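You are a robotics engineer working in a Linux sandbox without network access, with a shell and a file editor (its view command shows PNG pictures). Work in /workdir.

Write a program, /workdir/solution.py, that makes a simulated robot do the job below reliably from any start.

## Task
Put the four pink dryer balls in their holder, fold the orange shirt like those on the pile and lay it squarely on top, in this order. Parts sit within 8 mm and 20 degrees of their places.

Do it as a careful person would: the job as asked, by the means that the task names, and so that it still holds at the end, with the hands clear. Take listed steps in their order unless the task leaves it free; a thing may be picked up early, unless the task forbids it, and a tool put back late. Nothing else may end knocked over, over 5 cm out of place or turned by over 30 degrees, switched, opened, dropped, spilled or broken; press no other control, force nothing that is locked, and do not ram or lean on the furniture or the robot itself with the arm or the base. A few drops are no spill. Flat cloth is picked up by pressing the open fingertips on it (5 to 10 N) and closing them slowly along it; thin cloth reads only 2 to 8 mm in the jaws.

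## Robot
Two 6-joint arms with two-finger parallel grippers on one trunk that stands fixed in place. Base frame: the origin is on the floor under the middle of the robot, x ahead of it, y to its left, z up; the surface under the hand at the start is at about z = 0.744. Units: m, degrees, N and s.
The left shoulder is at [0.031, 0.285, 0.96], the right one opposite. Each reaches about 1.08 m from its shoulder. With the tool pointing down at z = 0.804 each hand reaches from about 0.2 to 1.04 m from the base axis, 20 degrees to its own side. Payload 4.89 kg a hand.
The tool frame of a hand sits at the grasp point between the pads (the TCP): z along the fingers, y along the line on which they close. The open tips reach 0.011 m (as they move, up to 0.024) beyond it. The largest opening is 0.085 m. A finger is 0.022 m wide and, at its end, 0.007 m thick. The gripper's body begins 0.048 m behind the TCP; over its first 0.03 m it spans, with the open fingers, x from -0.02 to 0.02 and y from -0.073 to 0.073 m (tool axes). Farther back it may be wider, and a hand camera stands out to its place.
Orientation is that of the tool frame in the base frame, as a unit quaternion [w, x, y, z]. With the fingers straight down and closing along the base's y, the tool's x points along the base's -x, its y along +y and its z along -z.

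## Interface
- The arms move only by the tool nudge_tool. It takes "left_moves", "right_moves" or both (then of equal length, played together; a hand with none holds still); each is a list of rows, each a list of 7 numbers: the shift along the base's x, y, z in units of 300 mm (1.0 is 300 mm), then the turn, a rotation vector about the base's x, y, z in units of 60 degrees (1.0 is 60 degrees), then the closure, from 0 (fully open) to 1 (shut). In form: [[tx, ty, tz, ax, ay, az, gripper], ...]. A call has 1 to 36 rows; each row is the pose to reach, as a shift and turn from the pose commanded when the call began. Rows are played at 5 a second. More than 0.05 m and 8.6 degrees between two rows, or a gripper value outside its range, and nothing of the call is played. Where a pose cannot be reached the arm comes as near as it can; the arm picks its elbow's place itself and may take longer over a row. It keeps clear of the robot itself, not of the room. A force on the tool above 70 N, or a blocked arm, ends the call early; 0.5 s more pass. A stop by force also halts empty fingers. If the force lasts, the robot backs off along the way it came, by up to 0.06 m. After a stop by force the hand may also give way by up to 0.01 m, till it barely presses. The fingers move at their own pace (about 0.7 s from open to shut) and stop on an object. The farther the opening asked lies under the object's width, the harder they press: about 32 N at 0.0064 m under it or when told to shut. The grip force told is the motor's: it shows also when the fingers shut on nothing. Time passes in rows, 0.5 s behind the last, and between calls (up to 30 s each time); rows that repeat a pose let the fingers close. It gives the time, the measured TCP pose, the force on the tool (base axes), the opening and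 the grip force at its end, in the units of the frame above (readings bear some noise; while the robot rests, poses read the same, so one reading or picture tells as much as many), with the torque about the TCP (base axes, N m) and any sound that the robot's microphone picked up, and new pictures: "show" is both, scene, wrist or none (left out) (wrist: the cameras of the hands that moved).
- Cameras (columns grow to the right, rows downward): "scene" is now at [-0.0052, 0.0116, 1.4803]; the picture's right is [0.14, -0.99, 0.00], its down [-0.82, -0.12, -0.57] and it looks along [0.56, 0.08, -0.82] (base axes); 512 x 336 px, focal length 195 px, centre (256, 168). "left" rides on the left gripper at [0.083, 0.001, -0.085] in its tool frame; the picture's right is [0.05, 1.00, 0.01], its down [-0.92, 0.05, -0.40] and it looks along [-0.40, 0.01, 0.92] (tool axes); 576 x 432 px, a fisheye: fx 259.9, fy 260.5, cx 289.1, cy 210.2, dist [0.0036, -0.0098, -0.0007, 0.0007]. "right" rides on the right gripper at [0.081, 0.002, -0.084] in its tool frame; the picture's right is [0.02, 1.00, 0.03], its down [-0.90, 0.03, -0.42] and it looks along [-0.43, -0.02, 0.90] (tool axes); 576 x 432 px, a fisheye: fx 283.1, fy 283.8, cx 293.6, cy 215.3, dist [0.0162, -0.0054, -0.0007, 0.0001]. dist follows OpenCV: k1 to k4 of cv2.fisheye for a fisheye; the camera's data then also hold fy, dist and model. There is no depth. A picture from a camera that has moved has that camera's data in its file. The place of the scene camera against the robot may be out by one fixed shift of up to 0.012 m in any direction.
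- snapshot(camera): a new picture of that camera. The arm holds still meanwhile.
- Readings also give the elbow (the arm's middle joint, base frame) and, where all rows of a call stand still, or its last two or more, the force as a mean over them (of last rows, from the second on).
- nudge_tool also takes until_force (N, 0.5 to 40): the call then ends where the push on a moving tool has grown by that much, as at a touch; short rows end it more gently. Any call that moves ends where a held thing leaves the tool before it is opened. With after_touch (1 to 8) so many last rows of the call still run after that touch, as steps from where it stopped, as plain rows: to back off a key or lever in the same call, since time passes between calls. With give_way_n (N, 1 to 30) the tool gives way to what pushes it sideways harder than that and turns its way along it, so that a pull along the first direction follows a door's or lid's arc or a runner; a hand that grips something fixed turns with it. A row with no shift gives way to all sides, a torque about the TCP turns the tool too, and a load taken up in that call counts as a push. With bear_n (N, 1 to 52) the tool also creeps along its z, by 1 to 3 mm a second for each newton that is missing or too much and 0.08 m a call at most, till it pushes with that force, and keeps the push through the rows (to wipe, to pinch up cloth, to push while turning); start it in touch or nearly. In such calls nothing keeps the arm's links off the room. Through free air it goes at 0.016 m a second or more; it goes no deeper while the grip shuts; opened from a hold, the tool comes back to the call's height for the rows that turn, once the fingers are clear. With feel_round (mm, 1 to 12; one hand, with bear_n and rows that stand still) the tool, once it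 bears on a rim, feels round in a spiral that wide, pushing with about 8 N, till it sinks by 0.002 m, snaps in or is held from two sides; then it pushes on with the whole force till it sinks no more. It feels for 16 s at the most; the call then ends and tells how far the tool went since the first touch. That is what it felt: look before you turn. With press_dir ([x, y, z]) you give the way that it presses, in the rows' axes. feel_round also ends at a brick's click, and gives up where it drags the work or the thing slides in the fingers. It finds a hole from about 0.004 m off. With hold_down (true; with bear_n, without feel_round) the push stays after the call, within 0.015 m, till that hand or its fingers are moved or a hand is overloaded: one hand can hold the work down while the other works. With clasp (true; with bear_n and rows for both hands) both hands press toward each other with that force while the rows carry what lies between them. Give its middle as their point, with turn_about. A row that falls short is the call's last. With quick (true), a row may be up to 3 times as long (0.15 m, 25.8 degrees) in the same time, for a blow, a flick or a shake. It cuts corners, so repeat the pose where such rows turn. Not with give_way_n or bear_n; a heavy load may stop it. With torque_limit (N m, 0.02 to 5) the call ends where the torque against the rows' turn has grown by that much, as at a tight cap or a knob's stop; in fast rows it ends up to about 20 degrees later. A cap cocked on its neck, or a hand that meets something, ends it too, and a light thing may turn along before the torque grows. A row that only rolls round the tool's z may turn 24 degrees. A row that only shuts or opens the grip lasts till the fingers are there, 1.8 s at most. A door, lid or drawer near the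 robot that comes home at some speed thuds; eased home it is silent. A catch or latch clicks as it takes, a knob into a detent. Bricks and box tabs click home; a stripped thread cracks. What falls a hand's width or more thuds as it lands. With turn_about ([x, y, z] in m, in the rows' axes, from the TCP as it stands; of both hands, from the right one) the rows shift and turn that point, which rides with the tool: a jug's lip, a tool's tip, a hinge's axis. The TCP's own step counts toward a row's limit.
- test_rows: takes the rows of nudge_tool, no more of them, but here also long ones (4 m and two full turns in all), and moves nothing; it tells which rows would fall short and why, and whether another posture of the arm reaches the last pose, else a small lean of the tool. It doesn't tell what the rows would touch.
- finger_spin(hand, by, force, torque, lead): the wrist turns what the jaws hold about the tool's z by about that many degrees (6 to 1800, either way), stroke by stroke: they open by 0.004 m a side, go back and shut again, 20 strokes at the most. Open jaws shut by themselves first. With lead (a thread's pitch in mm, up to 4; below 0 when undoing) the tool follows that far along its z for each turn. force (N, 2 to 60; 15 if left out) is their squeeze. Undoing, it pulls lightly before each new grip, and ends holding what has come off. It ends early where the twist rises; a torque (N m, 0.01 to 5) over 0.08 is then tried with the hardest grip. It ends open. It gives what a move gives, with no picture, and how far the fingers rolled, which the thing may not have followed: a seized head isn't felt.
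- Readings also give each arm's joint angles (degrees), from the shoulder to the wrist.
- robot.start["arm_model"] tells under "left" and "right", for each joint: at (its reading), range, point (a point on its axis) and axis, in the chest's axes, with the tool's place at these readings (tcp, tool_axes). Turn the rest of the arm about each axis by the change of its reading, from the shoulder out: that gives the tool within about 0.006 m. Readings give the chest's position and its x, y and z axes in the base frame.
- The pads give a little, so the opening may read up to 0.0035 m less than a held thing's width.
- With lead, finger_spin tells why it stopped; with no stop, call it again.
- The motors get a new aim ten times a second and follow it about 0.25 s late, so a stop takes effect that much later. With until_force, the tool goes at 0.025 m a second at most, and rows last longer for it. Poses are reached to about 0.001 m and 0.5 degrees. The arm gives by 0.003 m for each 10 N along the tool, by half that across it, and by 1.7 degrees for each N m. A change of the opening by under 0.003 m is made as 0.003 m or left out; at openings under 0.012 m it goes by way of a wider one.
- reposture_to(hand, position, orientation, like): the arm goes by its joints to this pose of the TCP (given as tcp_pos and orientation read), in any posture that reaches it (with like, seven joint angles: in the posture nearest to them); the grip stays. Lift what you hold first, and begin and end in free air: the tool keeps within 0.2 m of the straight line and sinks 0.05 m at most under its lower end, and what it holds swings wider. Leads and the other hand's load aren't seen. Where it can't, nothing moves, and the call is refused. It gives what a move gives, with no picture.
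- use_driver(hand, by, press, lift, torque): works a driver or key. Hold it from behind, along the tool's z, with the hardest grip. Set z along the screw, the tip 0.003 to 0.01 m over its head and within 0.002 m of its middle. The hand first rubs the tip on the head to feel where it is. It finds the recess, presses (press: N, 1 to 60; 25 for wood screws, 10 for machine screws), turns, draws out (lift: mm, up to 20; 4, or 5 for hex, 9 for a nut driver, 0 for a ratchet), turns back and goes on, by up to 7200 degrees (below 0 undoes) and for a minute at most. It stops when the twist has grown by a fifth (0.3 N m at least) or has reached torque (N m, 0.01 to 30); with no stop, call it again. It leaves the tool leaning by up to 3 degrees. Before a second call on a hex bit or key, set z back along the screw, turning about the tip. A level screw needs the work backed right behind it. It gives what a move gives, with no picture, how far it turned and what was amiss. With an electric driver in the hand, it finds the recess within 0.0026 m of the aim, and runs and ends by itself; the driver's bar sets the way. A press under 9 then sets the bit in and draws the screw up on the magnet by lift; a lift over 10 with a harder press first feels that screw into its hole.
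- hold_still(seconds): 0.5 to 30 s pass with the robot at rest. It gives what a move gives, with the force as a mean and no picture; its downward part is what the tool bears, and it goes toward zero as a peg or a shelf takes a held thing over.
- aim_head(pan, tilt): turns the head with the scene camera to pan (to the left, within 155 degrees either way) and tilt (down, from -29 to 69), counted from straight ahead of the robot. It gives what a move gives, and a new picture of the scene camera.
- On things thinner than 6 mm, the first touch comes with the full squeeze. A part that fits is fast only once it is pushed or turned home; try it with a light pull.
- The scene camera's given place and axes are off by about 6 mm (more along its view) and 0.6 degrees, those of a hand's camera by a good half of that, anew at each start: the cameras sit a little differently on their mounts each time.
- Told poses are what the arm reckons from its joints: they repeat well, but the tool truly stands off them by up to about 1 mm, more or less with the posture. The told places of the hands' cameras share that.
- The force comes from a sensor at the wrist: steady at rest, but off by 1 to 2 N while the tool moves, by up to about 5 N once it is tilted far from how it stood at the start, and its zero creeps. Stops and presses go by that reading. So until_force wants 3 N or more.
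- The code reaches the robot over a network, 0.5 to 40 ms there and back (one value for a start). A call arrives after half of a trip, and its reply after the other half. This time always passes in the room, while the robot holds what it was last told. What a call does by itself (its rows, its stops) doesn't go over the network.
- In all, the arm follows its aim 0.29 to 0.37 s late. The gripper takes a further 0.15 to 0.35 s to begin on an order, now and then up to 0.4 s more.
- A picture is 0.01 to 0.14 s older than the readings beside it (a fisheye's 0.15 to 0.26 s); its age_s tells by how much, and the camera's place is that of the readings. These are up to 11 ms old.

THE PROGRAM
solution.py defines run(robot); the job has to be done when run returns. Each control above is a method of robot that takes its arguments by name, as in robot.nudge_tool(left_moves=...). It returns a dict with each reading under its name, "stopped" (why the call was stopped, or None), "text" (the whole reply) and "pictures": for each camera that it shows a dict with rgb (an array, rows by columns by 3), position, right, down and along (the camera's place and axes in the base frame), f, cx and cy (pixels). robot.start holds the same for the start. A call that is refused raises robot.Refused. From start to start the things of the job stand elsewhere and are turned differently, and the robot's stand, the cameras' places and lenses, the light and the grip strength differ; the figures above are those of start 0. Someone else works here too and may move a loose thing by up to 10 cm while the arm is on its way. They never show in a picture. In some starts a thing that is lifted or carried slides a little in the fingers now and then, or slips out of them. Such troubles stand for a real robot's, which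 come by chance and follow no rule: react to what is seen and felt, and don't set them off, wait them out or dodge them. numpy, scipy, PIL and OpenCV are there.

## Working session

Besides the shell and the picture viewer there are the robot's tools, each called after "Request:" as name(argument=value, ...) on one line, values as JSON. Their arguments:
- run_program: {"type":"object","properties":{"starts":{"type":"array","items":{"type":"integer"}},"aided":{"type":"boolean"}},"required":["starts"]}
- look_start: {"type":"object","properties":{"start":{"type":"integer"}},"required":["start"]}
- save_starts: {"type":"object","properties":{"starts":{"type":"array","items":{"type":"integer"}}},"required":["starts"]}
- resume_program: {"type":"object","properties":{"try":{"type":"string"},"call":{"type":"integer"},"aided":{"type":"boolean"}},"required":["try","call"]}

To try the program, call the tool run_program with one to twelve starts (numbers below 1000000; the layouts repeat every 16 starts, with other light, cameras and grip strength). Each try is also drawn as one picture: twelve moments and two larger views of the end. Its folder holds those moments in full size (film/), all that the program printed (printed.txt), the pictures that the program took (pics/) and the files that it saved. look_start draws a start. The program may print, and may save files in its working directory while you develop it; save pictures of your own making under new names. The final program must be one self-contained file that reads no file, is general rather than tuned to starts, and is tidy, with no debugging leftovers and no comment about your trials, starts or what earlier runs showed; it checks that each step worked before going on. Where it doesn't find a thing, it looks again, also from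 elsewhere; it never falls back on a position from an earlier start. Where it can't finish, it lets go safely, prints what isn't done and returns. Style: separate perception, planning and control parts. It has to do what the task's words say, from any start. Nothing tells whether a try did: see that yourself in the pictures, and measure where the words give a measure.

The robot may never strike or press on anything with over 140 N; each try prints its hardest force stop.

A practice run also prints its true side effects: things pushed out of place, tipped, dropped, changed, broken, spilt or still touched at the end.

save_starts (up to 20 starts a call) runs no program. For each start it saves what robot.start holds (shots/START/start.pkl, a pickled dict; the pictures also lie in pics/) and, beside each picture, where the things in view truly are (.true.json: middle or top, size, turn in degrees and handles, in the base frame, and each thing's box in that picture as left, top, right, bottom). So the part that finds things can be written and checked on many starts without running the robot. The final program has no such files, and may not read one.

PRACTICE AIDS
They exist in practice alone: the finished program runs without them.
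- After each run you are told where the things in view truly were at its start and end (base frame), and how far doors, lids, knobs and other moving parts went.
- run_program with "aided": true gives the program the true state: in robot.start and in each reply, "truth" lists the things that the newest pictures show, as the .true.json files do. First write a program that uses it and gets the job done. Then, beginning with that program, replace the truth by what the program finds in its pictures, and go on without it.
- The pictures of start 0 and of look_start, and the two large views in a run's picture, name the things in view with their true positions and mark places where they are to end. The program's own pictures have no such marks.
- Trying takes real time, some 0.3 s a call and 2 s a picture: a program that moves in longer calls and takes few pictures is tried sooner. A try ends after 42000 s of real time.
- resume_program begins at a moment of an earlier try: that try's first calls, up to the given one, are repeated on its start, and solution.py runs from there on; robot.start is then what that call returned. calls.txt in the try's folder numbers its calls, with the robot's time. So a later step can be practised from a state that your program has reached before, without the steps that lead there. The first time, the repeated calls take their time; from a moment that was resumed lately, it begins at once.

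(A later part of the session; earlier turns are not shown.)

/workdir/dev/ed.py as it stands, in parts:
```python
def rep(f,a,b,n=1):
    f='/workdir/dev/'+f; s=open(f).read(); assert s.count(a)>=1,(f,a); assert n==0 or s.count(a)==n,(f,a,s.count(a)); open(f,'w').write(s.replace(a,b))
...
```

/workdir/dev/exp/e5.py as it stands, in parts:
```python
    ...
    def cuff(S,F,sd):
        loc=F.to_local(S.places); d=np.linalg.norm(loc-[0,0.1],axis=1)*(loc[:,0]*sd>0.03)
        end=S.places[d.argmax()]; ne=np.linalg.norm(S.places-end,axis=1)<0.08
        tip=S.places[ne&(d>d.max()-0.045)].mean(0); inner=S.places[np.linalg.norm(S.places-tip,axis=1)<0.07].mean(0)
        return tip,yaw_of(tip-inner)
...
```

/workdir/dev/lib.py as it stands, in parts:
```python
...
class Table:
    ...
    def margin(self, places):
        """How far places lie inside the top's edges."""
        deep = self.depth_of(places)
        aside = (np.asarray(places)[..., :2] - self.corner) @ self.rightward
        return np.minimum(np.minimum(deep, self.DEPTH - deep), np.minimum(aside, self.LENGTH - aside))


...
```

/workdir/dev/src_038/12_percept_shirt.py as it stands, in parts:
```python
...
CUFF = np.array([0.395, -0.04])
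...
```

```bash
cd /workdir/dev; cat src/12_percept_shirt.py; cat exp/e41.py; cat build.py
```

```text
# The shirt's own axes: u runs across it from its middle, v from the armpits toward the hem.
NECK_POINT = np.array([0.048, -0.177])
CUFF = np.array([0.395, -0.04])
ARMPIT = np.array([0.157, 0.0])
WAIST = np.array([0.135, 0.105])
HEM_CORNER = np.array([0.123, 0.195])
CLEAR_NECKLINE = 0.6
NEAT_WITHIN = 0.025
PILE_ROUNDING = 0.002  # how far the rounded sides of the pile bulge beyond its fitted rectangle


def cloth_mask(coloured, grid, table):
    """The cloth on the table, without the gaps of highlights and without thin lines like the wooden rim."""
    margin = table.margin(grid.places())
    mask = cv2.morphologyEx((coloured > 0.5).astype(np.uint8), cv2.MORPH_OPEN, grid.disc(0.006))
    mask = cv2.morphologyEx(mask, cv2.MORPH_CLOSE, grid.disc(0.01))
    core = cv2.morphologyEx(mask, cv2.MORPH_OPEN, grid.disc(0.016)) * (margin > 0.016)
    return mask & cv2.dilate(core, grid.disc(0.026)) & (margin > 0.003)


class Silhouette:
    """A shirt as it lies on the table, seen from above, with its outline at height z."""

    def __init__(self, view, table, centre, z, colour="orange"):
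        self.view, self.table, self.z = view, table, z
        self.grid = grid = Grid(centre, 0.55, 0.002)
        mask = cloth_mask(view.from_above(view.colour(colour), grid, z), grid, table)
        found = outlines(mask)
        self.mask = cv2.drawContours(np.zeros_like(mask), found[:1], -1, 1, -1)
        self.area = self.mask.sum() * grid.cell ** 2
        self.places = grid.places()[self.mask > 0]
        self.outline = grid.to_base(found[0][:, 0]) if found else np.zeros((0, 2))
        inside = cv2.distanceTransform(self.mask, cv2.DIST_L2, 5)
        outside = cv2.distanceTransform(1 - self.mask, cv2.DIST_L2, 5)
        self.depths = (inside - outside - (self.mask - 0.5)) * grid.cell

    def depth(self, places):
        """How far places lie inside the outline."""
        cells = self.grid.to_cells(np.atleast_2d(places))
        return map_coordinates(self.depths, [cells[..., 1], cells[..., 0]], order=1, mode="nearest")

    def outermost(self, way, inset, near=None, radius=np.inf):
        """The place farthest along `way` of those that lie `inset` inside the outline."""
        places = self.places[self.depth(self.places) >= inset]
        merit = places @ unit(way)
        if near is not None:
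            merit -= 10 * np.maximum(np.linalg.norm(places - near, axis=1) - radius, 0)
        return places[merit > merit.max() - 0.002].mean(0)

    def fit(self, edges, frame):
        """Adjust `frame` till `edges` lie on the outline; also tells the share of them that does."""
        def misses(state):
            return np.append(self.depth(Frame(state[:2], *state[2:]).to_base(edges)), 0.06 * (state[3] - 1))

        found = least_squares(misses, [*frame.origin, frame.yaw, frame.scale], loss="cauchy",
                              f_scale=0.005, x_scale=[0.01, 0.01, 4.0, 0.05])
        return Frame(found.x[:2], wrap(found.x[2]), found.x[3]), np.mean(np.abs(found.fun) < 0.01)

    def rectangle(self, yaw):
        """The rectangle that follows most of the outline, its first side roughly along `yaw`."""
        frame = Frame(self.places.mean(0), yaw + wrap(cv2.minAreaRect(self.outline.astype(np.float32))[2] - yaw, 90))
        size = np.sqrt(12) * frame.to_local(self.places).std(0)[::-1]
        found = least_squares(lambda state: box_distance(Box(state[:2], state[2:4], state[4]), self.outline),
                              [*frame.origin, *size, frame.yaw], loss="soft_l1", f_scale=0.004,
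                              x_scale=[0.01, 0.01, 0.01, 0.01, 4.0]).x
        return Box(found[:2], found[2:4] + self.grid.cell, found[4])

    def span(self, frame, v_from, v_to):
        """How far the outline reaches to the left and to the right between two lines across it."""
        local = frame.to_local(self.outline)
        across = local[(local[:, 1] > v_from) & (local[:, 1] < v_to), 0]
        if not len(across):
            raise Setback("the shirt is not where it was laid")
        return {"left": across.max(), "right": across.min()}

    def far_end(self, anchor, among=True):
        """A place just inside the end that is farthest from `anchor`, and the way inward."""
        away = np.linalg.norm(self.places - anchor, axis=1) * among
        end = self.places[away.argmax()]
        near_end = np.linalg.norm(self.places - end, axis=1) < 0.08
        tip = self.places[near_end & (away > away.max() - 0.04)].mean(0)
        inner = self.places[np.linalg.norm(self.places - tip, axis=1) < 0.07].mean(0)
        return tip, yaw_of(inner - tip)


def find_hem(shape, yaw):
    """The shirt's axes, by a hem that lies roughly toward `yaw`; None if there is no such hem."""
    edges = along(mirrored([WAIST, HEM_CORNER]), 0.01)
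    guesses = []
    for index in range(0, len(shape.outline) if shape.area > 0.02 else 0, 4):
        facing = yaw_of(left_of(shape.outline[index] - shape.outline[index - 70]))
        if abs(wrap(facing - yaw)) < 50:
            guesses.append(Frame(shape.outline[index - 35] - HEM_CORNER[1] * heading(facing), facing))
    guesses.sort(key=lambda frame: np.minimum(np.abs(shape.depth(frame.to_base(edges))), 0.025).sum())
    fits = [shape.fit(edges, frame) for frame in guesses[:3]]
    fits = [(share, frame) for frame, share in fits if share > 0.75 and 0.85 < frame.scale < 1.12]
    return max(fits, key=lambda fit: fit[0])[1] if fits else None


def hem_lies_free(shape, frame, room):
    """Whether both corners of a hem stand out of the outline, with bare table beside them."""
    if frame is None:
        return False
    corners, beside = (frame.to_base(mirrored([HEM_CORNER * scale])) for scale in ((1, 1), (1.35, 0.9)))
    return (shape.depth(corners).min() > -0.025 and shape.depth(beside).max() < -0.015
            and room(corners).min() > 0 and room(shape.places.mean(0)) > 0.05)


def find_neck(shape, frame):
    """The middle between the collar's two points; None unless both stand out of the outline."""
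    us, vs = np.arange(-0.11, 0.11, 0.002), np.arange(-0.07, -0.22, -0.0005)
    inside = shape.depth(frame.to_base(np.stack(np.meshgrid(us, vs), -1))) > 0
    top = vs[inside.cumprod(0).sum(0) - 1]
    prominence = (np.roll(top, 9) + np.roll(top, -9)) / 2 - top
    pairs = [(a, a + span) for span in range(38, 55) for a in range(9, len(us) - 9 - span)
             if abs(top[a] - top[a + span]) < 0.025 and 0.002 < top[a + span // 2] - top[[a, a + span]].mean() < 0.02]
    pair = list(max(pairs, key=lambda ends: prominence[list(ends)].min(), default=()))
    if not pair or prominence[pair].min() < 0.003:
        return None
    return frame.to_base([us[pair].mean(), top[pair].mean()])


def find_body(shape, yaw):
    """The shirt's axes by hem and collar; None unless it lies out straight between them."""
    hem = find_hem(shape, yaw)
    top = hem and find_neck(shape, hem)
    if top is None:
        return None
    bottom = hem.to_base([0, HEM_CORNER[1]])
    scale = distance(top, bottom) / (HEM_CORNER[1] - NECK_POINT[1])
    frame = Frame(bottom + scale * HEM_CORNER[1] * unit(top - bottom), yaw_of(bottom - top), scale)
    return frame if abs(wrap(frame.yaw - hem.yaw)) < 9 else None


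def find_hem_corner(shape, frame, side, inset):
    return shape.outermost([side, 1] @ frame.axes, inset, frame.to_base(HEM_CORNER * [side, 1]), 0.06)


def find_body_hold(shape, room, bearing):
    """A place on the shirt's body toward `bearing`, away from other things; None if there is none."""
    offsets = shape.places - shape.places.mean(0)
    usable = (shape.depth(shape.places) > 0.018) & (room(shape.places) > 0.07)
    merit = offsets @ heading(bearing) - 3 * np.maximum(np.linalg.norm(offsets, axis=1) - 0.13, 0)
    return shape.places[usable][merit[usable].argmax()] if usable.any() else None


def find_cuff(shape, frame, side):
    """A place just inside the end of a sleeve, and the way inward from it."""
    return shape.far_end(frame.to_base([0, 0.1]), side * frame.to_local(shape.places)[:, 0] > 0.03)


def sleeve_spread(shape, frame, side):
    """Whether a sleeve lies out to its side up to the cuff."""
    cuff = find_cuff(shape, frame, side)[0]
    reach, v = frame.to_local(cuff) * [side, 1]
    return (reach > CUFF[0] - 0.06 or shape.table.margin(cuff) < 0.035) and -0.085 < v - CUFF[1] < 0.06


def sleeve_turned_under(shape, frame, side):
    """Whether a trailing sleeve comes out from under its shoulder, whose edge then shades it."""
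    us, vs = np.meshgrid(np.arange(0.085, 0.19, 0.002), np.arange(-0.16, -0.085, 0.001))
    darkest = 0.0
    for slope in np.arange(-0.2, 0.9, 0.1):
        lines = frame.to_base(np.dstack([side * us, vs + slope * (us - 0.135)]))
        before, on, after = (shape.view.sample(shape.view.light, lines + offset * frame.axes[1], shape.table.z + 0.008)
                             for offset in (0.005, 0.0, -0.007))
        on_sleeve = ((shape.depth(lines - 0.012 * frame.axes[1]) > 0.004)
                     & (shape.depth(lines - 0.035 * frame.axes[1]) > 0))
        for shade, inside in zip(cv2.blur(0.75 * before + 0.25 * after - on, (3, 1)), on_sleeve):
            if inside.sum() >= 10:
                darkest = max(darkest, np.sort(shade[inside])[inside.sum() // 4])
    return darkest > 0.065


def find_sleeve_end(shape, frame, side):
    """A place to pinch near the outer end of a spread sleeve, short of a cuff that lies bent."""
    local = frame.to_local(shape.places[shape.table.margin(shape.places) > 0.01]) * [side, 1]
    u = local[:, 0].max() - 0.032
    end, forearm = (local[np.abs(local[:, 0] - line) < 0.003, 1] for line in (u, u - 0.04))
    play = max(np.ptp(end) / 2 - 0.022, 0)
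    return frame.to_base([side * u, np.clip(forearm.mean(), end.mean() - play, end.mean() + play)])


def collar_contrast(view, z, middle, yaw):
    """How clearly the rim of a front collar's dark U shows inside an edge that faces `yaw`."""
    light = cv2.GaussianBlur(view.light, (0, 0), 0.7)
    angles = np.radians(np.arange(-55, 56, 5))
    depths = np.array([0.034, 0.043, 0.052, 0.061])[:, None]
    arcs = np.dstack([(depths + 0.007) * np.sin(angles), -depths * np.cos(angles)])
    contrasts = []
    for place in Frame(middle, yaw).to_base(Grid((0.0, -0.017), 0.015, 0.003).places().reshape(-1, 2)):
        inside, rim, outside = np.diff(view.sample(light, Frame(place, yaw).to_base(arcs), z), axis=0)
        contrasts.append(np.percentile(rim - (inside + outside) / 2, 30))
    return max(contrasts)


def find_neckline(view, z, frame, width, depths):
    """How clearly the front neckline's thin arch shows, from 0 to 1, and its lowest point.

    That point is given in `frame`, whose origin is on the shirt's top edge; it is sought
    within `width` of the middle and between two `depths`.
    """
    cell = 0.0007
    local = np.stack(np.meshgrid(np.arange(-0.08, 0.08, cell), np.arange(0.0, 0.15, cell)), -1)
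    light = cv2.GaussianBlur(view.sample(view.light, frame.to_base(local), z), (0, 0), 1.0)
    seams = np.minimum(cv2.morphologyEx(light, cv2.MORPH_BLACKHAT, np.ones((7, 1))) / 0.05, 1)
    sought = (np.abs(local[..., 0]) < width) & (local[..., 1] > depths[0]) & (local[..., 1] < depths[1])
    scores = []
    for radius, slope in product((0.02, 0.025, 0.03, 0.036, 0.043), (-0.12, 0.0, 0.12)):
        us = np.linspace(-1, 1, 41) * min(radius, 0.03)
        arch = np.round(np.c_[us, slope * us - us ** 2 / (2 * radius)] / cell + 50).astype(np.int32)
        kernel = cv2.polylines(np.zeros((101, 101), np.float32), [arch], False, 1)
        scores.append(cv2.filter2D(seams, -1, kernel / kernel.sum())[sought])
    scores = np.max(scores, axis=0)
    return scores.max(), local[sought][scores.argmax()]


def shows_front(view, table, frame):
    """Whether the flat shirt lies with the deep side of its collar up."""
    top = Frame(frame.to_base([0, NECK_POINT[1]]), frame.yaw)
    return find_neckline(view, table.z + 0.004, top, 0.012, (0.042, 0.075))[0] > CLEAR_NECKLINE


def fold_flaw(shape, packet, pile):
    """What keeps the folded shirt from being like those on the pile; None if nothing does."""
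    if np.abs(packet.size - pile.size).max() > NEAT_WITHIN:
        return "the folded shirt is not of the size of those on the pile"
    if np.percentile(box_distance(packet, shape.outline), 99) > 0.014:
        return "something sticks out of the folded shirt"
    corners = Frame(packet.centre, packet.yaw).to_base(mirrored([(0.5, 0.5), (0.5, -0.5)]) * packet.size[::-1])
    if shape.depth(corners).min() < -0.021:
        return "the folded shirt is not square"
    top = Frame(edge_middle(packet, 1), packet.yaw + 180)
    if find_neckline(shape.view, shape.z + 0.016, top, 0.025, (0.025, 0.07))[0] < CLEAR_NECKLINE:
        return "the collar does not show in the middle on top"
    return None


def stack_flaw(shape, packet, pile, spare):
    """What keeps the shirt from lying neatly on the pile, with so much to `spare`; None if nothing does."""
    low, high = np.percentile(Frame(pile.centre, pile.yaw).to_local(shape.outline), (2, 98), axis=0)
    overhang = np.array([-low, high]) - pile.size[::-1] / 2 - PILE_ROUNDING
    if np.abs(overhang).max() > NEAT_WITHIN - spare or abs(wrap(packet.yaw - pile.yaw)) > 10:
        return "the shirt does not lie squarely on the pile"
    return fold_flaw(shape, packet, pile)


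def find_top_shirt(view, table, near):
    """The pile's top shirt in a view from above, its yaw toward its collar; None if it isn't clear."""
    shape = Silhouette(view, table, near, table.z + PILE_HEIGHT - 0.012, "green")
    if not 0.02 < shape.area < 0.05:
        return None
    box = shape.rectangle(0.0)
    turned = [Box(box.centre, np.roll(box.size, k), wrap(box.yaw + 90 * k)) for k in range(4)]
    contrasts = [collar_contrast(view, table.z + PILE_HEIGHT, edge_middle(box, 1), box.yaw) for box in turned]
    second, first = np.sort(contrasts)[-2:]
    return turned[np.argmax(contrasts)] if first > second + 0.04 else None


def hanging_length(view, hand_pos, table_z):
    """How far the shirt hangs below a hand, judged on the upright plane through that hand."""
    across = at(left_of(unit(hand_pos[:2] - view.pos[:2])), 0)
    drops, sides = np.arange(0, hand_pos[2] - table_z, 0.004), np.arange(-0.16, 0.16, 0.004)
    pixels = view.project(hand_pos - drops[:, None, None] * UP + sides[None, :, None] * across)
    mask = cv2.remap(view.colour("orange"), pixels.astype(np.float32), None, cv2.INTER_LINEAR) > 0.5
    mask = cv2.morphologyEx(mask.astype(np.uint8), cv2.MORPH_OPEN, np.ones((4, 4)))
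    blobs = (drops[outline[:, 0, 1]] for outline in outlines(mask))
    return next((blob.max() for blob in blobs if blob.min() < 0.4), 0.0)


def _fold_poses(sc,packet,depth=.035,yld=0.0):
    a,b=_turned(packet,2),advanced(_turned(sc.pile,2),yld); A,B=Frame(a.centre,a.yaw),Frame(b.centre,b.yaw); L=a.size[0]; zp=sc.z+PILE_HEIGHT
    out=[]
    for side in (1,-1):
        g=Grip(np.array([0.,L/2-depth]),depth,180.,side)
        def P(F,back,z,tilt,gap=0.0): return lower_tip_pose(g._replace(place=g.place-[0,back]).tip(F,z),g.axes(F,tilt,0),max(gap,.01))._replace(gap=gap)
        rising=[P(A,.03,sc.z+.07,35),P(A,.11,sc.z+.15,10),P(A,.14,zp+.19,0)]
        def mid(s): return Frame(A.origin+s*(B.origin-A.origin),A.yaw+s*wrap(B.yaw-A.yaw))
        crossing=[P(mid(s),.14+.02*s,zp+.19,0) for s in (1-np.cos(np.linspace(0,np.pi,40)[1:]))/2]
        laying=[P(B,.16,zp+.15,0),P(B,.11,zp+.13,0),P(B,.06,zp+.095,5),P(B,.015,zp+.05,5),P(B,0,zp+.012,5)]
        leaving=[P(B,-.03,zp+.008,5,.05),P(B,-.03,zp+.08,5,.05)]
        s=[round(strain('right',p,sc.ground),3) for p in [grip_pose('right',g,A,sc.z,.024,sc.ground,48)]+rising+crossing[::6]+laying+leaving]; print(side,s)
        out.append((max(s),side,g,A,rising,crossing,laying,leaving))
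    return min(out,key=lambda o:o[0])[2:]
def _lab(robot):
    rig,sc=_resume(robot,'028_start97'); self=st=Stacking(rig,sc); hand='right'
    v=rig.look('right'); t=rig.robot.shirt; c=np.array(t['centre'][:2])
    packet=st.outline(v,c,.014).rectangle(yaw_of(np.subtract(t['neck'],t['centre']))); pile=sc.pile
    g,A,rising,crossing,laying,leaving=_fold_poses(sc,packet)
    self.scoop({hand:g},A,{hand:grip_pose(hand,g,A,sc.z,.024,sc.ground,48).rot},(.085,.07,.05,.03)); rig.look('right')
    self.move(*[Leg({hand:p},SLOW) for p in rising]); rig.look('right')
    self.move(*[Leg({hand:p}) for p in crossing],pause(1))
    self.move(*[Leg({hand:p},.08) for p in laying]); self.move(Leg({hand:leaving[0]},.03),pause(1),Leg({hand:leaving[1]},.12))
    shape,p=_report(st,'laid'); F=Frame(p.centre,p.yaw); z=sc.z+PILE_HEIGHT
    rot=tool_axes(nearest_yaw(hand,F.origin,F.yaw)); P=lambda v,h,g:{hand:tips_pose(at(F.to_base([0,v]),z+h),rot,g)}
    for v in (.035,-.005,.045):
        st.travel(P(v,.06,.045),Leg(P(v,.008,.045),.08),pause(1),Leg(P(v,.008,.085),rows=3)); rig.look('right'); st.move(Leg(P(v,.06,.085),.12)); shape,p=_report(st,f'spread {v}')
    st._pat_flat(p); _report(st,'patted')
import glob,sys,os
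os.chdir('/workdir/dev')
def lib(): return ''.join(open(f).read() for f in sorted(glob.glob('src/*.py')))
if __name__=='__main__':
    s=lib(); open('lib.py','w').write(s)
    if len(sys.argv)>1:
        if sys.argv[1]=='final': s=s.rstrip()+'\n'
        else:
            import time; s+=f'\n_DEADLINE={time.time()+60*float(os.environ.get("MIN",60))}\n'+open('debug.py').read()
            for a in sys.argv[1:]:
                if a!='dbg': s+='\n'+open(f'exp/{a}.py').read()
        compile(s,'s','exec'); open('../solution.py','w').write(s)
```

```bash
cd /workdir/dev; ls -lt exp | head -30; for f in pre lab full one labrun; do echo "--- $f"; cat exp/$f.py; done
```

```text
total 148
-rw-r--r-- 1 agent agent 2297 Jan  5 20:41 e41.py
-rw-r--r-- 1 agent agent 2025 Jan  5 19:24 e40.py
-rw-r--r-- 1 agent agent 1827 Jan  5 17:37 v1.py
-rw-r--r-- 1 agent agent 1946 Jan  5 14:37 e38.py
-rw-r--r-- 1 agent agent  373 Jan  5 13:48 e37.py
-rw-r--r-- 1 agent agent  387 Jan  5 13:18 e36.py
-rw-r--r-- 1 agent agent  299 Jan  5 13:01 e35.py
-rw-r--r-- 1 agent agent  298 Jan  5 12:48 e34.py
-rw-r--r-- 1 agent agent 2396 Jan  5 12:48 one.py
-rw-r--r-- 1 agent agent 1986 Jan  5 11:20 e33.py
-rw-r--r-- 1 agent agent 1834 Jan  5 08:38 full.py
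-rw-r--r-- 1 agent agent 1416 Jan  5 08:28 e29.py
-rw-r--r-- 1 agent agent  274 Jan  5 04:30 e26.py
-rw-r--r-- 1 agent agent 1095 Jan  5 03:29 e25.py
-rw-r--r-- 1 agent agent 1274 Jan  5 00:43 lab.py
-rw-r--r-- 1 agent agent  110 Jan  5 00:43 labrun.py
-rw-r--r-- 1 agent agent  632 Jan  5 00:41 b23.py
-rw-r--r-- 1 agent agent 1544 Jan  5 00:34 e14.py
-rw-r--r-- 1 agent agent 1237 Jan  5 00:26 e13.py
-rw-r--r-- 1 agent agent 1364 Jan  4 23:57 e12.py
-rw-r--r-- 1 agent agent 1172 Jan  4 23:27 e11.py
-rw-r--r-- 1 agent agent 1733 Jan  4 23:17 e10.py
-rw-r--r-- 1 agent agent 1192 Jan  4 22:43 e9.py
-rw-r--r-- 1 agent agent  876 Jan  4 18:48 b14.py
-rw-r--r-- 1 agent agent 2680 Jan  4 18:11 col.py
-rw-r--r-- 1 agent agent  400 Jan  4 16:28 b12.py
-rw-r--r-- 1 agent agent 3972 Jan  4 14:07 e8.py
-rw-r--r-- 1 agent agent 2445 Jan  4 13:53 e7.py
-rw-r--r-- 1 agent agent 4341 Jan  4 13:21 e6.py
--- pre
import os
START=int(os.getcwd().split('start')[-1].split('_')[0]) if 'start' in os.getcwd() else -1
def _save(sc): _pickle.dump({k:(v.__dict__ if k=='table' else tuple(v) if isinstance(v,Box) else v) for k,v in sc.__dict__.items() if k!='rig'},open('scene.pkl','wb'))
def _restore(rig,run):
    sc=Scene(rig); d=_pickle.load(open(f'/workdir/runs/{run}/scene.pkl','rb')); sc.__dict__.update(d)
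    sc.table=Table(d['table']['corner'],d['table']['yaw'],d['table']['z']); sc.holder=Box(*d['holder']); sc.pile=Box(*d['pile']); return sc
def _begin(robot):
    robot=_Spy(robot); rig=Rig(robot); sc=Scene(rig)
    sc.survey(); BallStowing(rig,sc).run(); _save(sc); print('BALLS DONE',robot.n); return robot,rig,sc
def _mirror(P):
    P=np.array(P,float); return np.vstack([P,P[::-1]*[-1,1]])
--- lab
def _stereo(cl, frame, v, level, tag, h=0.26):
    hand=nearer_hand(frame.to_base([0,v])); pics=[]
    cl.view(frame.to_base([0,v]), level+h, 0.05); base=cl.rig.aim[hand]
    for d in ((0,0),(0,.06),(-.06,0),(0,-.06)):
        if any(d): cl.rig.move(Leg({hand:Pose(base.pos+at(d,0))},BRISK),pause(2))
        pics.append(cl.rig.robot.snapshot(camera=hand)['pictures'][hand])
    t=cl.rig.robot.shirt; z=cl.scene.z+level
    if t: print('STEREO',tag,cl.rig.robot.n,f"top {1000*(t['top_z']-z):.0f} mean {1000*(t['centre'][2]-z):.0f}")
    _pickle.dump({'pics':pics,'frame':(frame.to_base([0,v]),frame.yaw),'z':z,'truth':t,'tag':tag},open(f'st{cl.rig.robot.n:03d}_{tag}.pkl','wb'))
def _pat(cl, places, level, lean=68, gap=0.06, low=0.012, yaw=None):
    hand=nearer_hand(*places); z=cl.scene.z+level
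    rot=tool_axes(outward_yaw(hand,places[0]) if yaw is None else nearest_yaw(hand,places[0],yaw),lean)
    P=lambda p,h:{hand:tips_pose(at(p,z+h),rot,gap)}
    print('PAT strain',[strain(hand,P(p,low)[hand],cl.scene.ground) for p in places])
    cl.travel(P(places[0],.06),*[l for p in places for l in (Leg(P(p,.05)),Leg(P(p,low),.12),pause(1),Leg(P(p,.05),.12))])
def _resume(robot,run):
    robot=_Spy(robot); rig=Rig(robot); sc=_restore(rig,run); _save(sc); return rig,sc
--- full
def _fmt(x):
    if isinstance(x,Silhouette): return f'<area {x.area:.3f}>'
    if isinstance(x,dict): return '{'+' '.join(f'{k}:{_fmt(v)}' for k,v in x.items())+'}'
    if isinstance(x,(tuple,list,np.ndarray)): return '('+','.join(_fmt(v) for v in x)+')'
    return f'{x:.3f}' if isinstance(x,float) else str(x)
def _trace(owner,name):
    f=owner[name] if isinstance(owner,dict) else getattr(owner,name)
    def g(*a,**k):
        r=f(*a,**k); print('   >',name,_fmt(r)); return r
    if isinstance(owner,dict): owner[name]=g
    else: setattr(owner,name,g)
for _n in ('find_body','find_sleeve_end','sleeve_turned_under','shows_front','find_neckline','hanging_length','plan_fold_frame','plan_cuff_frame','find_top_shirt','collar_grip'): _trace(globals(),_n)
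for _n in ('span','rectangle'): _trace(Silhouette,_n)
_pc=plan_carry
def plan_carry(*a):
    c=_pc(*a)
    if c: print('   > carry',_fmt(c.grips),[[np.degrees(np.arcsin(np.abs(p.rot[2,1::-1]))).round().tolist() for p in st.values()] for st in c.laying])
    return c
def _logged(name):
    f=globals()[name]
    def g(shape,packet,pile,*a):
        print('   FLAW',name,f(shape,packet,pile,*a),'size',_fmt(packet.size),'pile',_fmt(pile.size),'out',_fmt(float(np.percentile(box_distance(packet,shape.outline),99))),'off',_fmt(Frame(pile.centre,pile.yaw).to_local(packet.centre)),'skew',_fmt(float(wrap(packet.yaw-pile.yaw))))
        return f(shape,packet,pile,*a) if _STRICT else None
    globals()[name]=g
_STRICT=True
_logged('fold_flaw'); _logged('stack_flaw')
_plain_run,_plain_fold=run,fold_and_stack
def fold_and_stack(rig,scene):
    _save(scene); print('BALLS DONE',rig.robot.n)
    try: return _plain_fold(rig,scene)
    finally: _save(scene)
def run(robot):
    import traceback
    try: _plain_run(_Spy(robot))
    except Exception: print(traceback.format_exc())
--- one
def _watch(rig,sc,hand,target,others,prefer=None,dist=0.26):
    best=None
    for yaw in range(-180,180,10):
        for back in np.arange(dist,0.5,0.03):
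            for h in (0.06,0.12):
                for lean in (40,55):
                    rot=tool_axes(yaw,lean); P=Pose(target+at(-back*heading(yaw),h)-rot@[.082,0,-.085],rot,FULL_GAP)
                    c=back+.3*h+(0 if prefer is None else abs(wrap(yaw-prefer,180))/300)
                    if best and c>=best[0]: continue
                    if reaches(hand,*P[:2]) and strain(hand,P,sc.ground)==0 and all(clearance(arm_spheres(hand,P),arm_spheres(OTHER[hand],o))>.05 for o in others): best=(c,P,yaw,back)
    print('WATCH',best and best[2:]); return best and best[1]
def _report(st,tag):
    sc,rig=st.scene,st.rig; pile=sc.pile; F=Frame(pile.centre,pile.yaw)
    shape,p=st.packet(pile,PILE_HEIGHT); t=rig.robot.shirt; L=F.to_local(shape.outline)
    g=max([x for x in rig.robot.truth if 'folded' in x['name']] or [t],key=lambda x:x['centre'][2])
    print('LOOK',tag,rig.robot.n,_fmt(F.to_local(p.centre)),_fmt(p.size),'skew %.1f'%wrap(p.yaw-pile.yaw),_fmt(L.min(0)),_fmt(L.max(0)),'fill %.2f'%(shape.area/np.prod(np.ptp(L,axis=0)+.002)),'true',_fmt(F.to_local(t['centre'])),'top %.3f'%(t['top_z']-sc.z-.071),'pile',_fmt(F.to_local(g['centre'])),sorted((F.to_local(np.array(t['corners']))*1000).round().tolist(),key=yaw_of))
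    return shape,p
def _turned(b,k): return Box(b.centre,np.roll(b.size,k),wrap(b.yaw+90*k))
def _try(robot,plan,run='028_start97'):
    rig,sc=_resume(robot,run); self=st=Stacking(rig,sc); hand='right'
    v=rig.look('right'); t=rig.robot.shirt; c=np.array(t['centre'][:2])
    packet=st.outline(v,c,.014).rectangle(yaw_of(np.subtract(t['neck'],t['centre']))); pile=sc.pile
    carry,box=plan(sc,packet)
    self.scoop(carry.grips,Frame(box.centre,box.yaw),carry.rots,(0.08,0.065,0.05,0.035)); rig.look('right')
    self.move(*[Leg(p,SLOW) for p in carry.rising])
    self.move(*[Leg(p) for p in carry.crossing],pause(1))
    W=_watch(rig,sc,'left',at(pile.centre,sc.z+.12),[p[hand] for p in carry.laying])
    if W: rig.move(Leg({'left':W},BRISK),pause(2)); rig.look('left')
    for p in carry.laying:
        self.move(Leg(p,.08)); rig.look('left'); rig.look('right')
    o,w,r=carry.leaving
    self.move(Leg(o,.03),pause(1),Leg(w,.06),Leg(r,.15)); rig.look('left')
    _report(st,'laid'); return st
--- labrun
def run(robot):
    import traceback
    try: _lab(robot)
    except Exception: print(traceback.format_exc())
```

```bash
cd /workdir/dev; cat t48.py; echo ----; cat t46.py; echo ---; cat judge.py; ls /workdir; ls /workdir/tries 2>/dev/null | tail -30
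```

```text
import sys,cv2; from util import *; from lib import *
ims=[]
for a in sys.argv[2:]:
    r,ns=a.split(':'); b,s=r.split('s'); run=f'{b}_start{s}'; sc=scene(run); F=Frame(np.array([.274,-.743]),-62.1)
    fs=[f for f in pk(run) if pv(f)['who'].startswith('view<packet') and distance(pv(f)['pic']['position'][:2],F.origin)<.15] if ns=='' else [pk(run,f'{int(n):03d}*')[0] for n in ns.split(',')]
    for f in fs:
        d=pv(f); v=View(d['pic']); n=int(f.split('/v')[-1][:3]); sh=Silhouette(v,sc.table,F.origin,sc.z+.014+PILE_HEIGHT); bx=sh.rectangle(F.yaw)
        nk=find_neckline(v,sh.z+.016,Frame(edge_middle(bx,1),bx.yaw+180),.04,(.025,.07)); t=shirt(d)
        print(r,n,'size',(bx.size*1000).round(),'off',(F.to_local(bx.centre)*1000).round(),'skew %.0f'%wrap(bx.yaw-F.yaw),'fill %.2f'%(sh.area/np.prod(np.add(cv2.minAreaRect(sh.outline.astype(np.float32))[1],.002))),'neck %.2f'%nk[0],(nk[1]*1000).round(),t and 'top %.0f'%(1000*(t['top_z']-sc.z-.071)),fold_flaw(sh,bx,Box(F.origin,np.array([.171,.167]),F.yaw)))
        im,px=inframe(v,F,sc.z+.088,-.125,.125,-.125,.125,.0005,0); cv2.polylines(im,[px(mirrored([(.085,.087),(.085,-.087)]))],True,(0,0,255),1); ims.append(label(im,f"{r} {n}"))
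grid(ims,int(sys.argv[1]))
----
import sys,cv2; from util import *; from lib import *
ims=[]
for a in sys.argv[2:]:
    r,ns=a.split(':'); b,s=r.split('s')
    for n in ns.split(','):
        f=pk(f'{b}_start{s}',f'{int(n):03d}*')[0]; d=pv(f); im=d['pic']['rgb']
        if 'left' in f:
            v=View(d['pic']); c=v.project(np.array(shirt(d)['centre'])).astype(int); w=int(45/distance(v.pos,shirt(d)['centre'])); im=cv2.resize(cv2.getRectSubPix(im,(2*w,2*w),tuple(map(float,c))),(372,372),interpolation=cv2.INTER_CUBIC)[::-1,::-1]
        else: im=np.rot90(im[60:432,70:470],1)
        im=(255*(im/255.)**.75).astype(np.uint8); ims.append(label(im,f"{r} {n}"))
grid(ims,int(sys.argv[1]))
---
"judge.py batch [starts]: last look at the pile of a final build, against the true outline of the pile's top shirt"
import cv2,sys,os,glob; from util import *; from lib import *
ims=[]
runs=sorted(glob.glob(f'/workdir/runs/{sys.argv[1]}_*'))
if sys.argv[2:]: runs=[r for r in runs if r.split('start')[1] in sys.argv[2:]]
cell=.0006 if len(runs)>6 else .00042
for r in runs:
    s=int(r.split('start')[1]); T=truth(s%16)
    ps=[t for t in T if 'folded' in t['name']]
    if not ps:
        for k in (16,32,48):
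            try: ps=ps or [t for t in truth(s%16+k) if 'folded' in t['name']]
            except Exception: pass
    p=max(ps,key=lambda t:t['centre'][2]); z=[t for t in T if 'holder' in t['name']][0]['foot_top_z'][0]
    C=np.array(p['corners'])[:,:2]; c=C.mean(0)
    class Tb:
        def margin(self,pl): return np.ones(np.asarray(pl).shape[:-1])
    tb=Tb(); tb.z=z
    fs=[f for f in sorted(glob.glob(r+'/pics/*.png')) if 'scene' not in f]
    over=[f for f in fs if (lambda d:distance(d['position'][:2],c)<.12 and d['position'][2]>z+.3)(json.load(open(f[:-4]+'.json')))]
    pile=None
    for f in over:
        pile=find_top_shirt(View(load(f)),tb,c)
        if pile: break
    e=[C[k]-C[k-1] for k in range(4)]; yaw=pile.yaw+np.mean([wrap(yaw_of(x)-pile.yaw,90) for x in e])
    F=Frame(c,yaw); L=F.to_local(C); size=2*np.abs(L).mean(0)
    v=View(load(over[-1])); sh=Silhouette(v,tb,c,z+PILE_HEIGHT+.014); b=sh.rectangle(yaw)
    lo,hi=np.percentile(F.to_local(sh.outline),(2,98),axis=0); oh=(np.array([-lo,hi])-size/2)*1000
    n=find_neckline(v,sh.z+.016,Frame(edge_middle(b,1),b.yaw+180),.025,(.025,.07))
    print(s,'pile',(size*1000).round(),'shirt',(b.size[::-1]*1000).round(),'off',(F.to_local(b.centre)*1000).round(),'yaw %.0f'%wrap(b.yaw-yaw),'overhang R,fold,L,collar',oh.ravel().round(),'stick %.0f'%(1000*box_distance(b,sh.outline).max()),'neck %.2f u=%.0f'%(n[0],n[1][0]*1000))
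    P=[q for q in (find_top_shirt(View(load(f)),tb,c) for f in over) if q and q.size.min()>.155][-1]; G=Frame(P.centre,P.yaw); l2,h2=np.percentile(G.to_local(sh.outline),(2,98),axis=0); print('     same camera: off',(G.to_local(b.centre)*1000).round(),'yaw %.0f'%wrap(b.yaw-P.yaw),'overhang',((np.array([-l2,h2])-P.size[::-1]/2-PILE_ROUNDING)*1000).ravel().round())
    cs=Frame(b.centre,b.yaw).to_base(mirrored([(.5,.5),(.5,-.5)])*b.size[::-1]); print('     corners short',(-1000*sh.depth(cs)).round(),'of pile corners',(-1000*sh.depth(Frame(pile.centre,pile.yaw).to_base(mirrored([(.5,.5),(.5,-.5)])*pile.size[::-1]))).round(),'dent %.0f'%(-1000*box_distance(b,sh.outline).min()))
    im,px=inframe(v,F,z+.088,-.125,.125,-.125,.125,cell,0)
    cv2.polylines(im,[px(L)],True,(0,0,255),1); ims.append(label(im,str(s)))
grid(ims,4 if len(runs)>6 else 3)
dev
pics
runs
shots
solution.py
start0
```

```bash
cd /workdir/dev; for f in e33 e34 e35 e36 e37 e38 v1; do echo "--- $f"; cat exp/$f.py; done; python3 - <<'E'
from ed import *
rep('src/12_percept_shirt.py','''    return (reach > CUFF[0] - 0.06 or shape.table.margin(cuff) < 0.035) and -0.085 < v - CUFF[1] < 0.06
''','''    unseen = 0.08 if shape.table.margin(cuff) < 0.035 else 0.0
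    return reach + unseen > CUFF[0] - 0.06 and -0.085 < v - CUFF[1] < 0.06
''')
rep('src/12_percept_shirt.py','''"""Whether a sleeve lies out to its side up to the cuff."""''','''"""Whether a sleeve lies out to its side up to the cuff, which may hang over the table's edge."""''')
E
python3 build.py final; ls /workdir/runs | grep -E '^03[3-7]|^04'; python3 t48.py 4 033s113: 034s113: 035s113: 036s113: 037s113: 040s113: 041s113: 2>&1 | tail -30
```

```text
--- e33
def _lab(robot):
    rig,sc=_resume(robot,'028_start97'); self=st=Stacking(rig,sc); hand='right'
    v=rig.look('right'); t=rig.robot.shirt; c=np.array(t['centre'][:2])
    packet=st.outline(v,c,.014).rectangle(yaw_of(np.subtract(t['neck'],t['centre']))); pile=sc.pile; F=Frame(pile.centre,pile.yaw)
    carry=plan_carry({hand:collar_grip(hand,packet,pile)},packet,sc.z,advanced(pile,.023),sc.z+PILE_HEIGHT,sc.ground)
    self.scoop(carry.grips,Frame(packet.centre,packet.yaw),carry.rots,(0.08,0.06,0.042,0.024)); rig.look('right')
    self.move(*[Leg(p,SLOW) for p in carry.rising])
    W=_watch(rig,sc,'left',rig.tips(hand)-.06*UP,[rig.aim[hand]],packet.yaw)
    if W: rig.move(Leg({'left':W},BRISK),pause(2)); rig.look('left')
    rig.look('right')
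    rig.move(Leg({'left':st.aside('left')},BRISK))
    self.move(*[Leg(p) for p in carry.crossing],pause(1))
    W=_watch(rig,sc,'left',at(pile.centre,sc.z+.12),[p[hand] for p in carry.laying])
    if W: rig.move(Leg({'left':W},BRISK),pause(2)); rig.look('left')
    a,b,c=[p[hand] for p in carry.laying]
    for p in (a,halfway(a,b),b,halfway(b,c),c):
        self.move(Leg({hand:p},.08)); rig.look('left'); rig.look('right')
    o,w,r=carry.leaving
    self.move(Leg(o,.03),pause(1),Leg(w,.06),Leg(r,.15))
    shape,p=_report(st,'laid')
    z=sc.z+PILE_HEIGHT
    for side in (1,-1):
        way=unit([side,1]@F.axes); spot=shape.outermost(way,0.016); goal=F.to_base(np.array([side,1])*(pile.size[::-1]/2-.018))
        print('CORNER',_fmt(F.to_local(spot)),_fmt(F.to_local(goal)))
        if (goal-spot)@way<.008: continue
        rot=level_jaws(hand,at(spot,z),nearest_yaw(hand,spot,yaw_of(way)),.03).rot
        P=lambda q,dz,g:{hand:tips_pose(at(q,z+dz),rot,g)}
        st.travel(P(spot,.05,.03),Leg(P(spot,-.004,.03),.07),pause(1),Leg(P(spot,-.003,0.0),rows=3))
        rig.move(Leg(P((spot+goal)/2,.012,0.0),.04),Leg(P(goal+.004*way,.004,0.0),.04))
        st.release([hand],.025)
        shape,p=_report(st,f'corner {side}')
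--- e34
HANGING=Stage(0.8,1.0,(60,0)); SLOPING=Stage(0.25,0.47,(60,0))
def _plan(sc,packet,k=-1,depth=.052):
    a,b=_turned(packet,k),_turned(sc.pile,k)
    return plan_carry({'right':collar_grip('right',a,b,depth)},a,sc.z,advanced(b,.006),sc.z+PILE_HEIGHT,sc.ground),a
def _lab(robot): _try(robot,_plan)
--- e35
HANGING=Stage(0.8,1.0,(60,-10)); SLOPING=Stage(0.15,0.47,(60,0))
def _plan(sc,packet,k=0,depth=.056):
    a,b=_turned(packet,k),_turned(sc.pile,k)
    return plan_carry({'right':collar_grip('right',a,b,depth)},a,sc.z,advanced(b,.016),sc.z+PILE_HEIGHT,sc.ground),a
def _lab(robot): _try(robot,_plan)
--- e36
HANGING=Stage(0.55,0.9,(60,-30)); SLOPING=Stage(-0.13,0.42,(60,-10))
def _plan(sc,packet,k=0,depth=.056):
    a,b=_turned(packet,k),_turned(sc.pile,k)
    return plan_carry({'right':collar_grip('right',a,b,depth)},a,sc.z,advanced(b,.012),sc.z+PILE_HEIGHT,sc.ground),a
def _lab(robot):
    st=_try(robot,_plan); st._pat_flat(st.packet(st.scene.pile,PILE_HEIGHT)[1]); _report(st,'patted')
--- e37
HANGING=Stage(0.8,1.05,(60,0)); SLOPING=Stage(0.2,0.47,(50,0))
def _plan(sc,packet,slew=45,side=-1,depth=.04):
    a,b=_turned(packet,2),_turned(sc.pile,2)
    g=Grip(np.array([-.012*np.sin(np.radians(slew)),a.size[0]/2-depth]),depth,180.,side,slew)
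    return plan_carry({'right':g},a,sc.z,advanced(b,.006),sc.z+PILE_HEIGHT,sc.ground),a
def _lab(robot): _try(robot,_plan)
--- e38
HANGING=Stage(0.8,1.0,(60,-10)); SLOPING=Stage(0.15,0.47,(60,0))
def _plan(sc,packet,depth=.054):
    return plan_carry({'right':collar_grip('right',packet,sc.pile,depth)},packet,sc.z,advanced(sc.pile,.006),sc.z+PILE_HEIGHT,sc.ground),packet
def _poses(sc,packet,carry):
    F=Frame(packet.centre,packet.yaw); g=carry.grips['right']
    lg=min(side_grips('left',(packet.size[1]/2-SIDE_DEPTH,packet.size[0]/2-.045),range(-20,61,20)),key=lambda g:gripping_cost('left',g,F,sc.z,sc.ground))
    rot=grip_pose('left',lg,F,sc.z,.024,sc.ground,48).rot
    up=lower_tip_pose(lg.tip(F,sc.z+.05,-.006),rot,.008)._replace(gap=0.0); down=lower_tip_pose(lg.tip(F,sc.z+.008),rot,.008)._replace(gap=0.0)
    R=lambda short,h,gap,tilt:lower_tip_pose(g.tip(F,sc.z+h,short),g.axes(F,tilt,0),gap)
    print(lg,g,[joint_strain({'left':l,'right':r},sc.ground) for l in (up,down) for r in (R(.064,.04,.085,52),R(0,0,.085,52),R(0,0,.03,48))])
    return F,lg,rot,up,down,R
def _scoop(self,grips,frame,rots,gaps,_plain=Stacking.scoop):
    sc=self.scene; packet=_P[0]; F,lg,rot,up,down,R=_poses(sc,packet,_P[1])
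    _plain(self,{'left':lg},F,{'left':rot},(.08,.06,.042,.024)); self.move(Leg({'left':up},SLOW))
    self.travel({'right':R(.064,.04,.085,52)},Leg({'right':R(.064,.001,.085,52)},.07)); self.rig.look('right')
    self.move(Leg({'right':R(0,.001,.085,52)},.06)); self.rig.look('right')
    self.move(Leg({'left':down},SLOW),*[Leg({'left':p},s) for p,s in zip(leaving_poses(lg,packet,sc.z,rot),(.02,.06,.15))])
    for gap,tilt in ((.06,50),(.03,48)): self.move(Leg({'right':Pose(gap=gap)}),Leg({'right':R(0,.001,gap,tilt)},.05))
    self.move(Leg({'right':Pose(gap=0.0)})); self.move(Leg({'left':self.aside('left')},BRISK))
Stacking.scoop=_scoop
_P=[]
def _lab(robot):
    def plan(sc,packet):
        c,b=_plan(sc,packet); _P.extend([packet,c]); return c,b
    st=_try(robot,plan); st._pat_flat(st.packet(st.scene.pile,PILE_HEIGHT)[1]); _report(st,'patted')
--- v1
_V=(START//16)%4; print('VARIANT',_V)
if _V==2: COLLAR_DEPTH=0.046
def _state(st,tag,cam='right'):
    rig,sc=st.rig,st.scene; rig.look(cam); t=rig.robot.shirt; F=Frame(np.array([.274,-.743]),sc.pile.yaw); mm=lambda p:(F.to_local(p)*1000).round().astype(int).tolist()
    print('STATE',tag,rig.robot.n,'centre',mm(t['centre']),'neck',mm(t['neck']),round(1000*(t['neck'][2]-sc.z-.072)),'top',round(1000*(t['top_z']-sc.z-.072)),sorted(mm(np.array(t['corners'])),key=yaw_of))
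def _carry1(self,carry,_plain=Stacking._carry):
    if len(carry.grips)>1: return _plain(self,carry)
    sc=self.scene; g=carry.grips['right']; T=advanced(sc.pile,self.COLLAR_YIELD); F=Frame(T.centre,T.yaw); z=sc.z+PILE_HEIGHT
    self.rig.look('right')
    self.move(*[Leg(p,SLOW) for p in carry.rising]); self.check_hold('right')
    self.move(*[Leg(p) for p in carry.crossing],pause(1)); _state(self,'over')
    self.move(*[Leg(p,.08) for p in carry.laying]); _state(self,'lying')
    rot=carry.laying[-1]['right'].rot
    P=lambda short,rise,gap,r=rot:{'right':lower_tip_pose(g.tip(F,z+rise,short),r,gap)}
    if _V==0:
        o,w,r=carry.leaving; self.move(Leg(o,.03),pause(1),Leg(w,.06),Leg(r,.15))
    elif _V in(1,2):
        self.move(Leg(P(.008,.007,.03),.03),Leg(P(.012,.007,.06),.04)); _state(self,'opened')
        self.move(Leg(P(g.depth+.012,.008,.06),.06),Leg(P(g.depth+.016,.07,.06),.15))
    else:
        steep=g.axes(F,33,0)
        self.move(Leg(P(.008,.007,.03),.03),Leg(P(.012,.007,.08),.05)); _state(self,'opened')
        self.move(Leg(P(.028,.007,.08,steep),.08),Leg(P(g.depth+.012,.008,.08,steep),.06),Leg(P(g.depth+.016,.07,.08,steep),.15))
    _state(self,'left')
Stacking._carry=_carry1
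def _pat1(self,packet,_plain=Stacking._pat_flat):
    _plain(self,packet); _state(self,'patted')
Stacking._pat_flat=_pat1
_STRICT=False
033_start113
034_start113
035_start113
036_start113
037_start113
040_start113
041_start113
033s113 34 size [156. 161.] off [ -2. -14.] skew 5 fill 0.81 neck 0.91 [ 5. 34.] top 56 the folded shirt is not square
033s113 39 size [162. 155.] off [ 4. -5.] skew 2 fill 0.80 neck 0.88 [-20.  36.] top 53 None
033s113 44 size [158. 156.] off [-7. -5.] skew -1 fill 0.80 neck 0.86 [-15.  32.] top 54 None
034s113 25 size [148. 186.] off [13. -8.] skew 8 fill 0.85 neck 0.87 [18. 29.] top 54 None
035s113 25 size [147. 164.] off [-4. -5.] skew 4 fill 0.84 neck 0.90 [-5. 37.] top 49 None
036s113 25 size [165. 152.] off [ 18. -21.] skew -11 fill 0.77 neck 0.84 [ 3. 35.] top 59 the folded shirt is not square
036s113 27 size [165. 152.] off [ 18. -21.] skew -11 fill 0.77 neck 0.86 [ 3. 35.] top 59 the folded shirt is not square
036s113 32 size [168. 153.] off [ 16. -21.] skew -13 fill 0.79 neck 0.82 [-11.  40.] top 37 the folded shirt is not square
037s113 35 size [154. 166.] off [1. 2.] skew -4 fill 0.85 neck 0.94 [-10.  49.] top 52 the folded shirt is not square
037s113 37 size [154. 166.] off [1. 2.] skew -4 fill 0.85 neck 0.92 [-11.  48.] top 52 the folded shirt is not square
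037s113 42 size [155. 163.] off [4. 1.] skew -2 fill 0.88 neck 0.90 [-8. 50.] top 37 None
040s113 36 size [172. 158.] off [-7. -7.] skew -4 fill 0.88 neck 0.84 [-9. 62.] top 44 None
041s113 15 size [172. 160.] off [-6. -8.] skew -3 fill 0.86 neck 0.83 [-6. 64.] top 43 None
041s113 20 size [172. 163.] off [-5. -8.] skew -2 fill 0.85 neck 0.91 [-3. 62.] top 43 None
041s113 25 size [172. 164.] off [-4. -7.] skew -2 fill 0.86 neck 0.91 [-9. 64.] top 42 None
041s113 30 size [172. 164.] off [-4. -8.] skew -2 fill 0.86 neck 0.96 [-13.  62.] top 42 None
041s113 35 size [175. 164.] off [-3. -9.] skew -2 fill 0.87 neck 0.98 [-3. 62.] top 35 None
```

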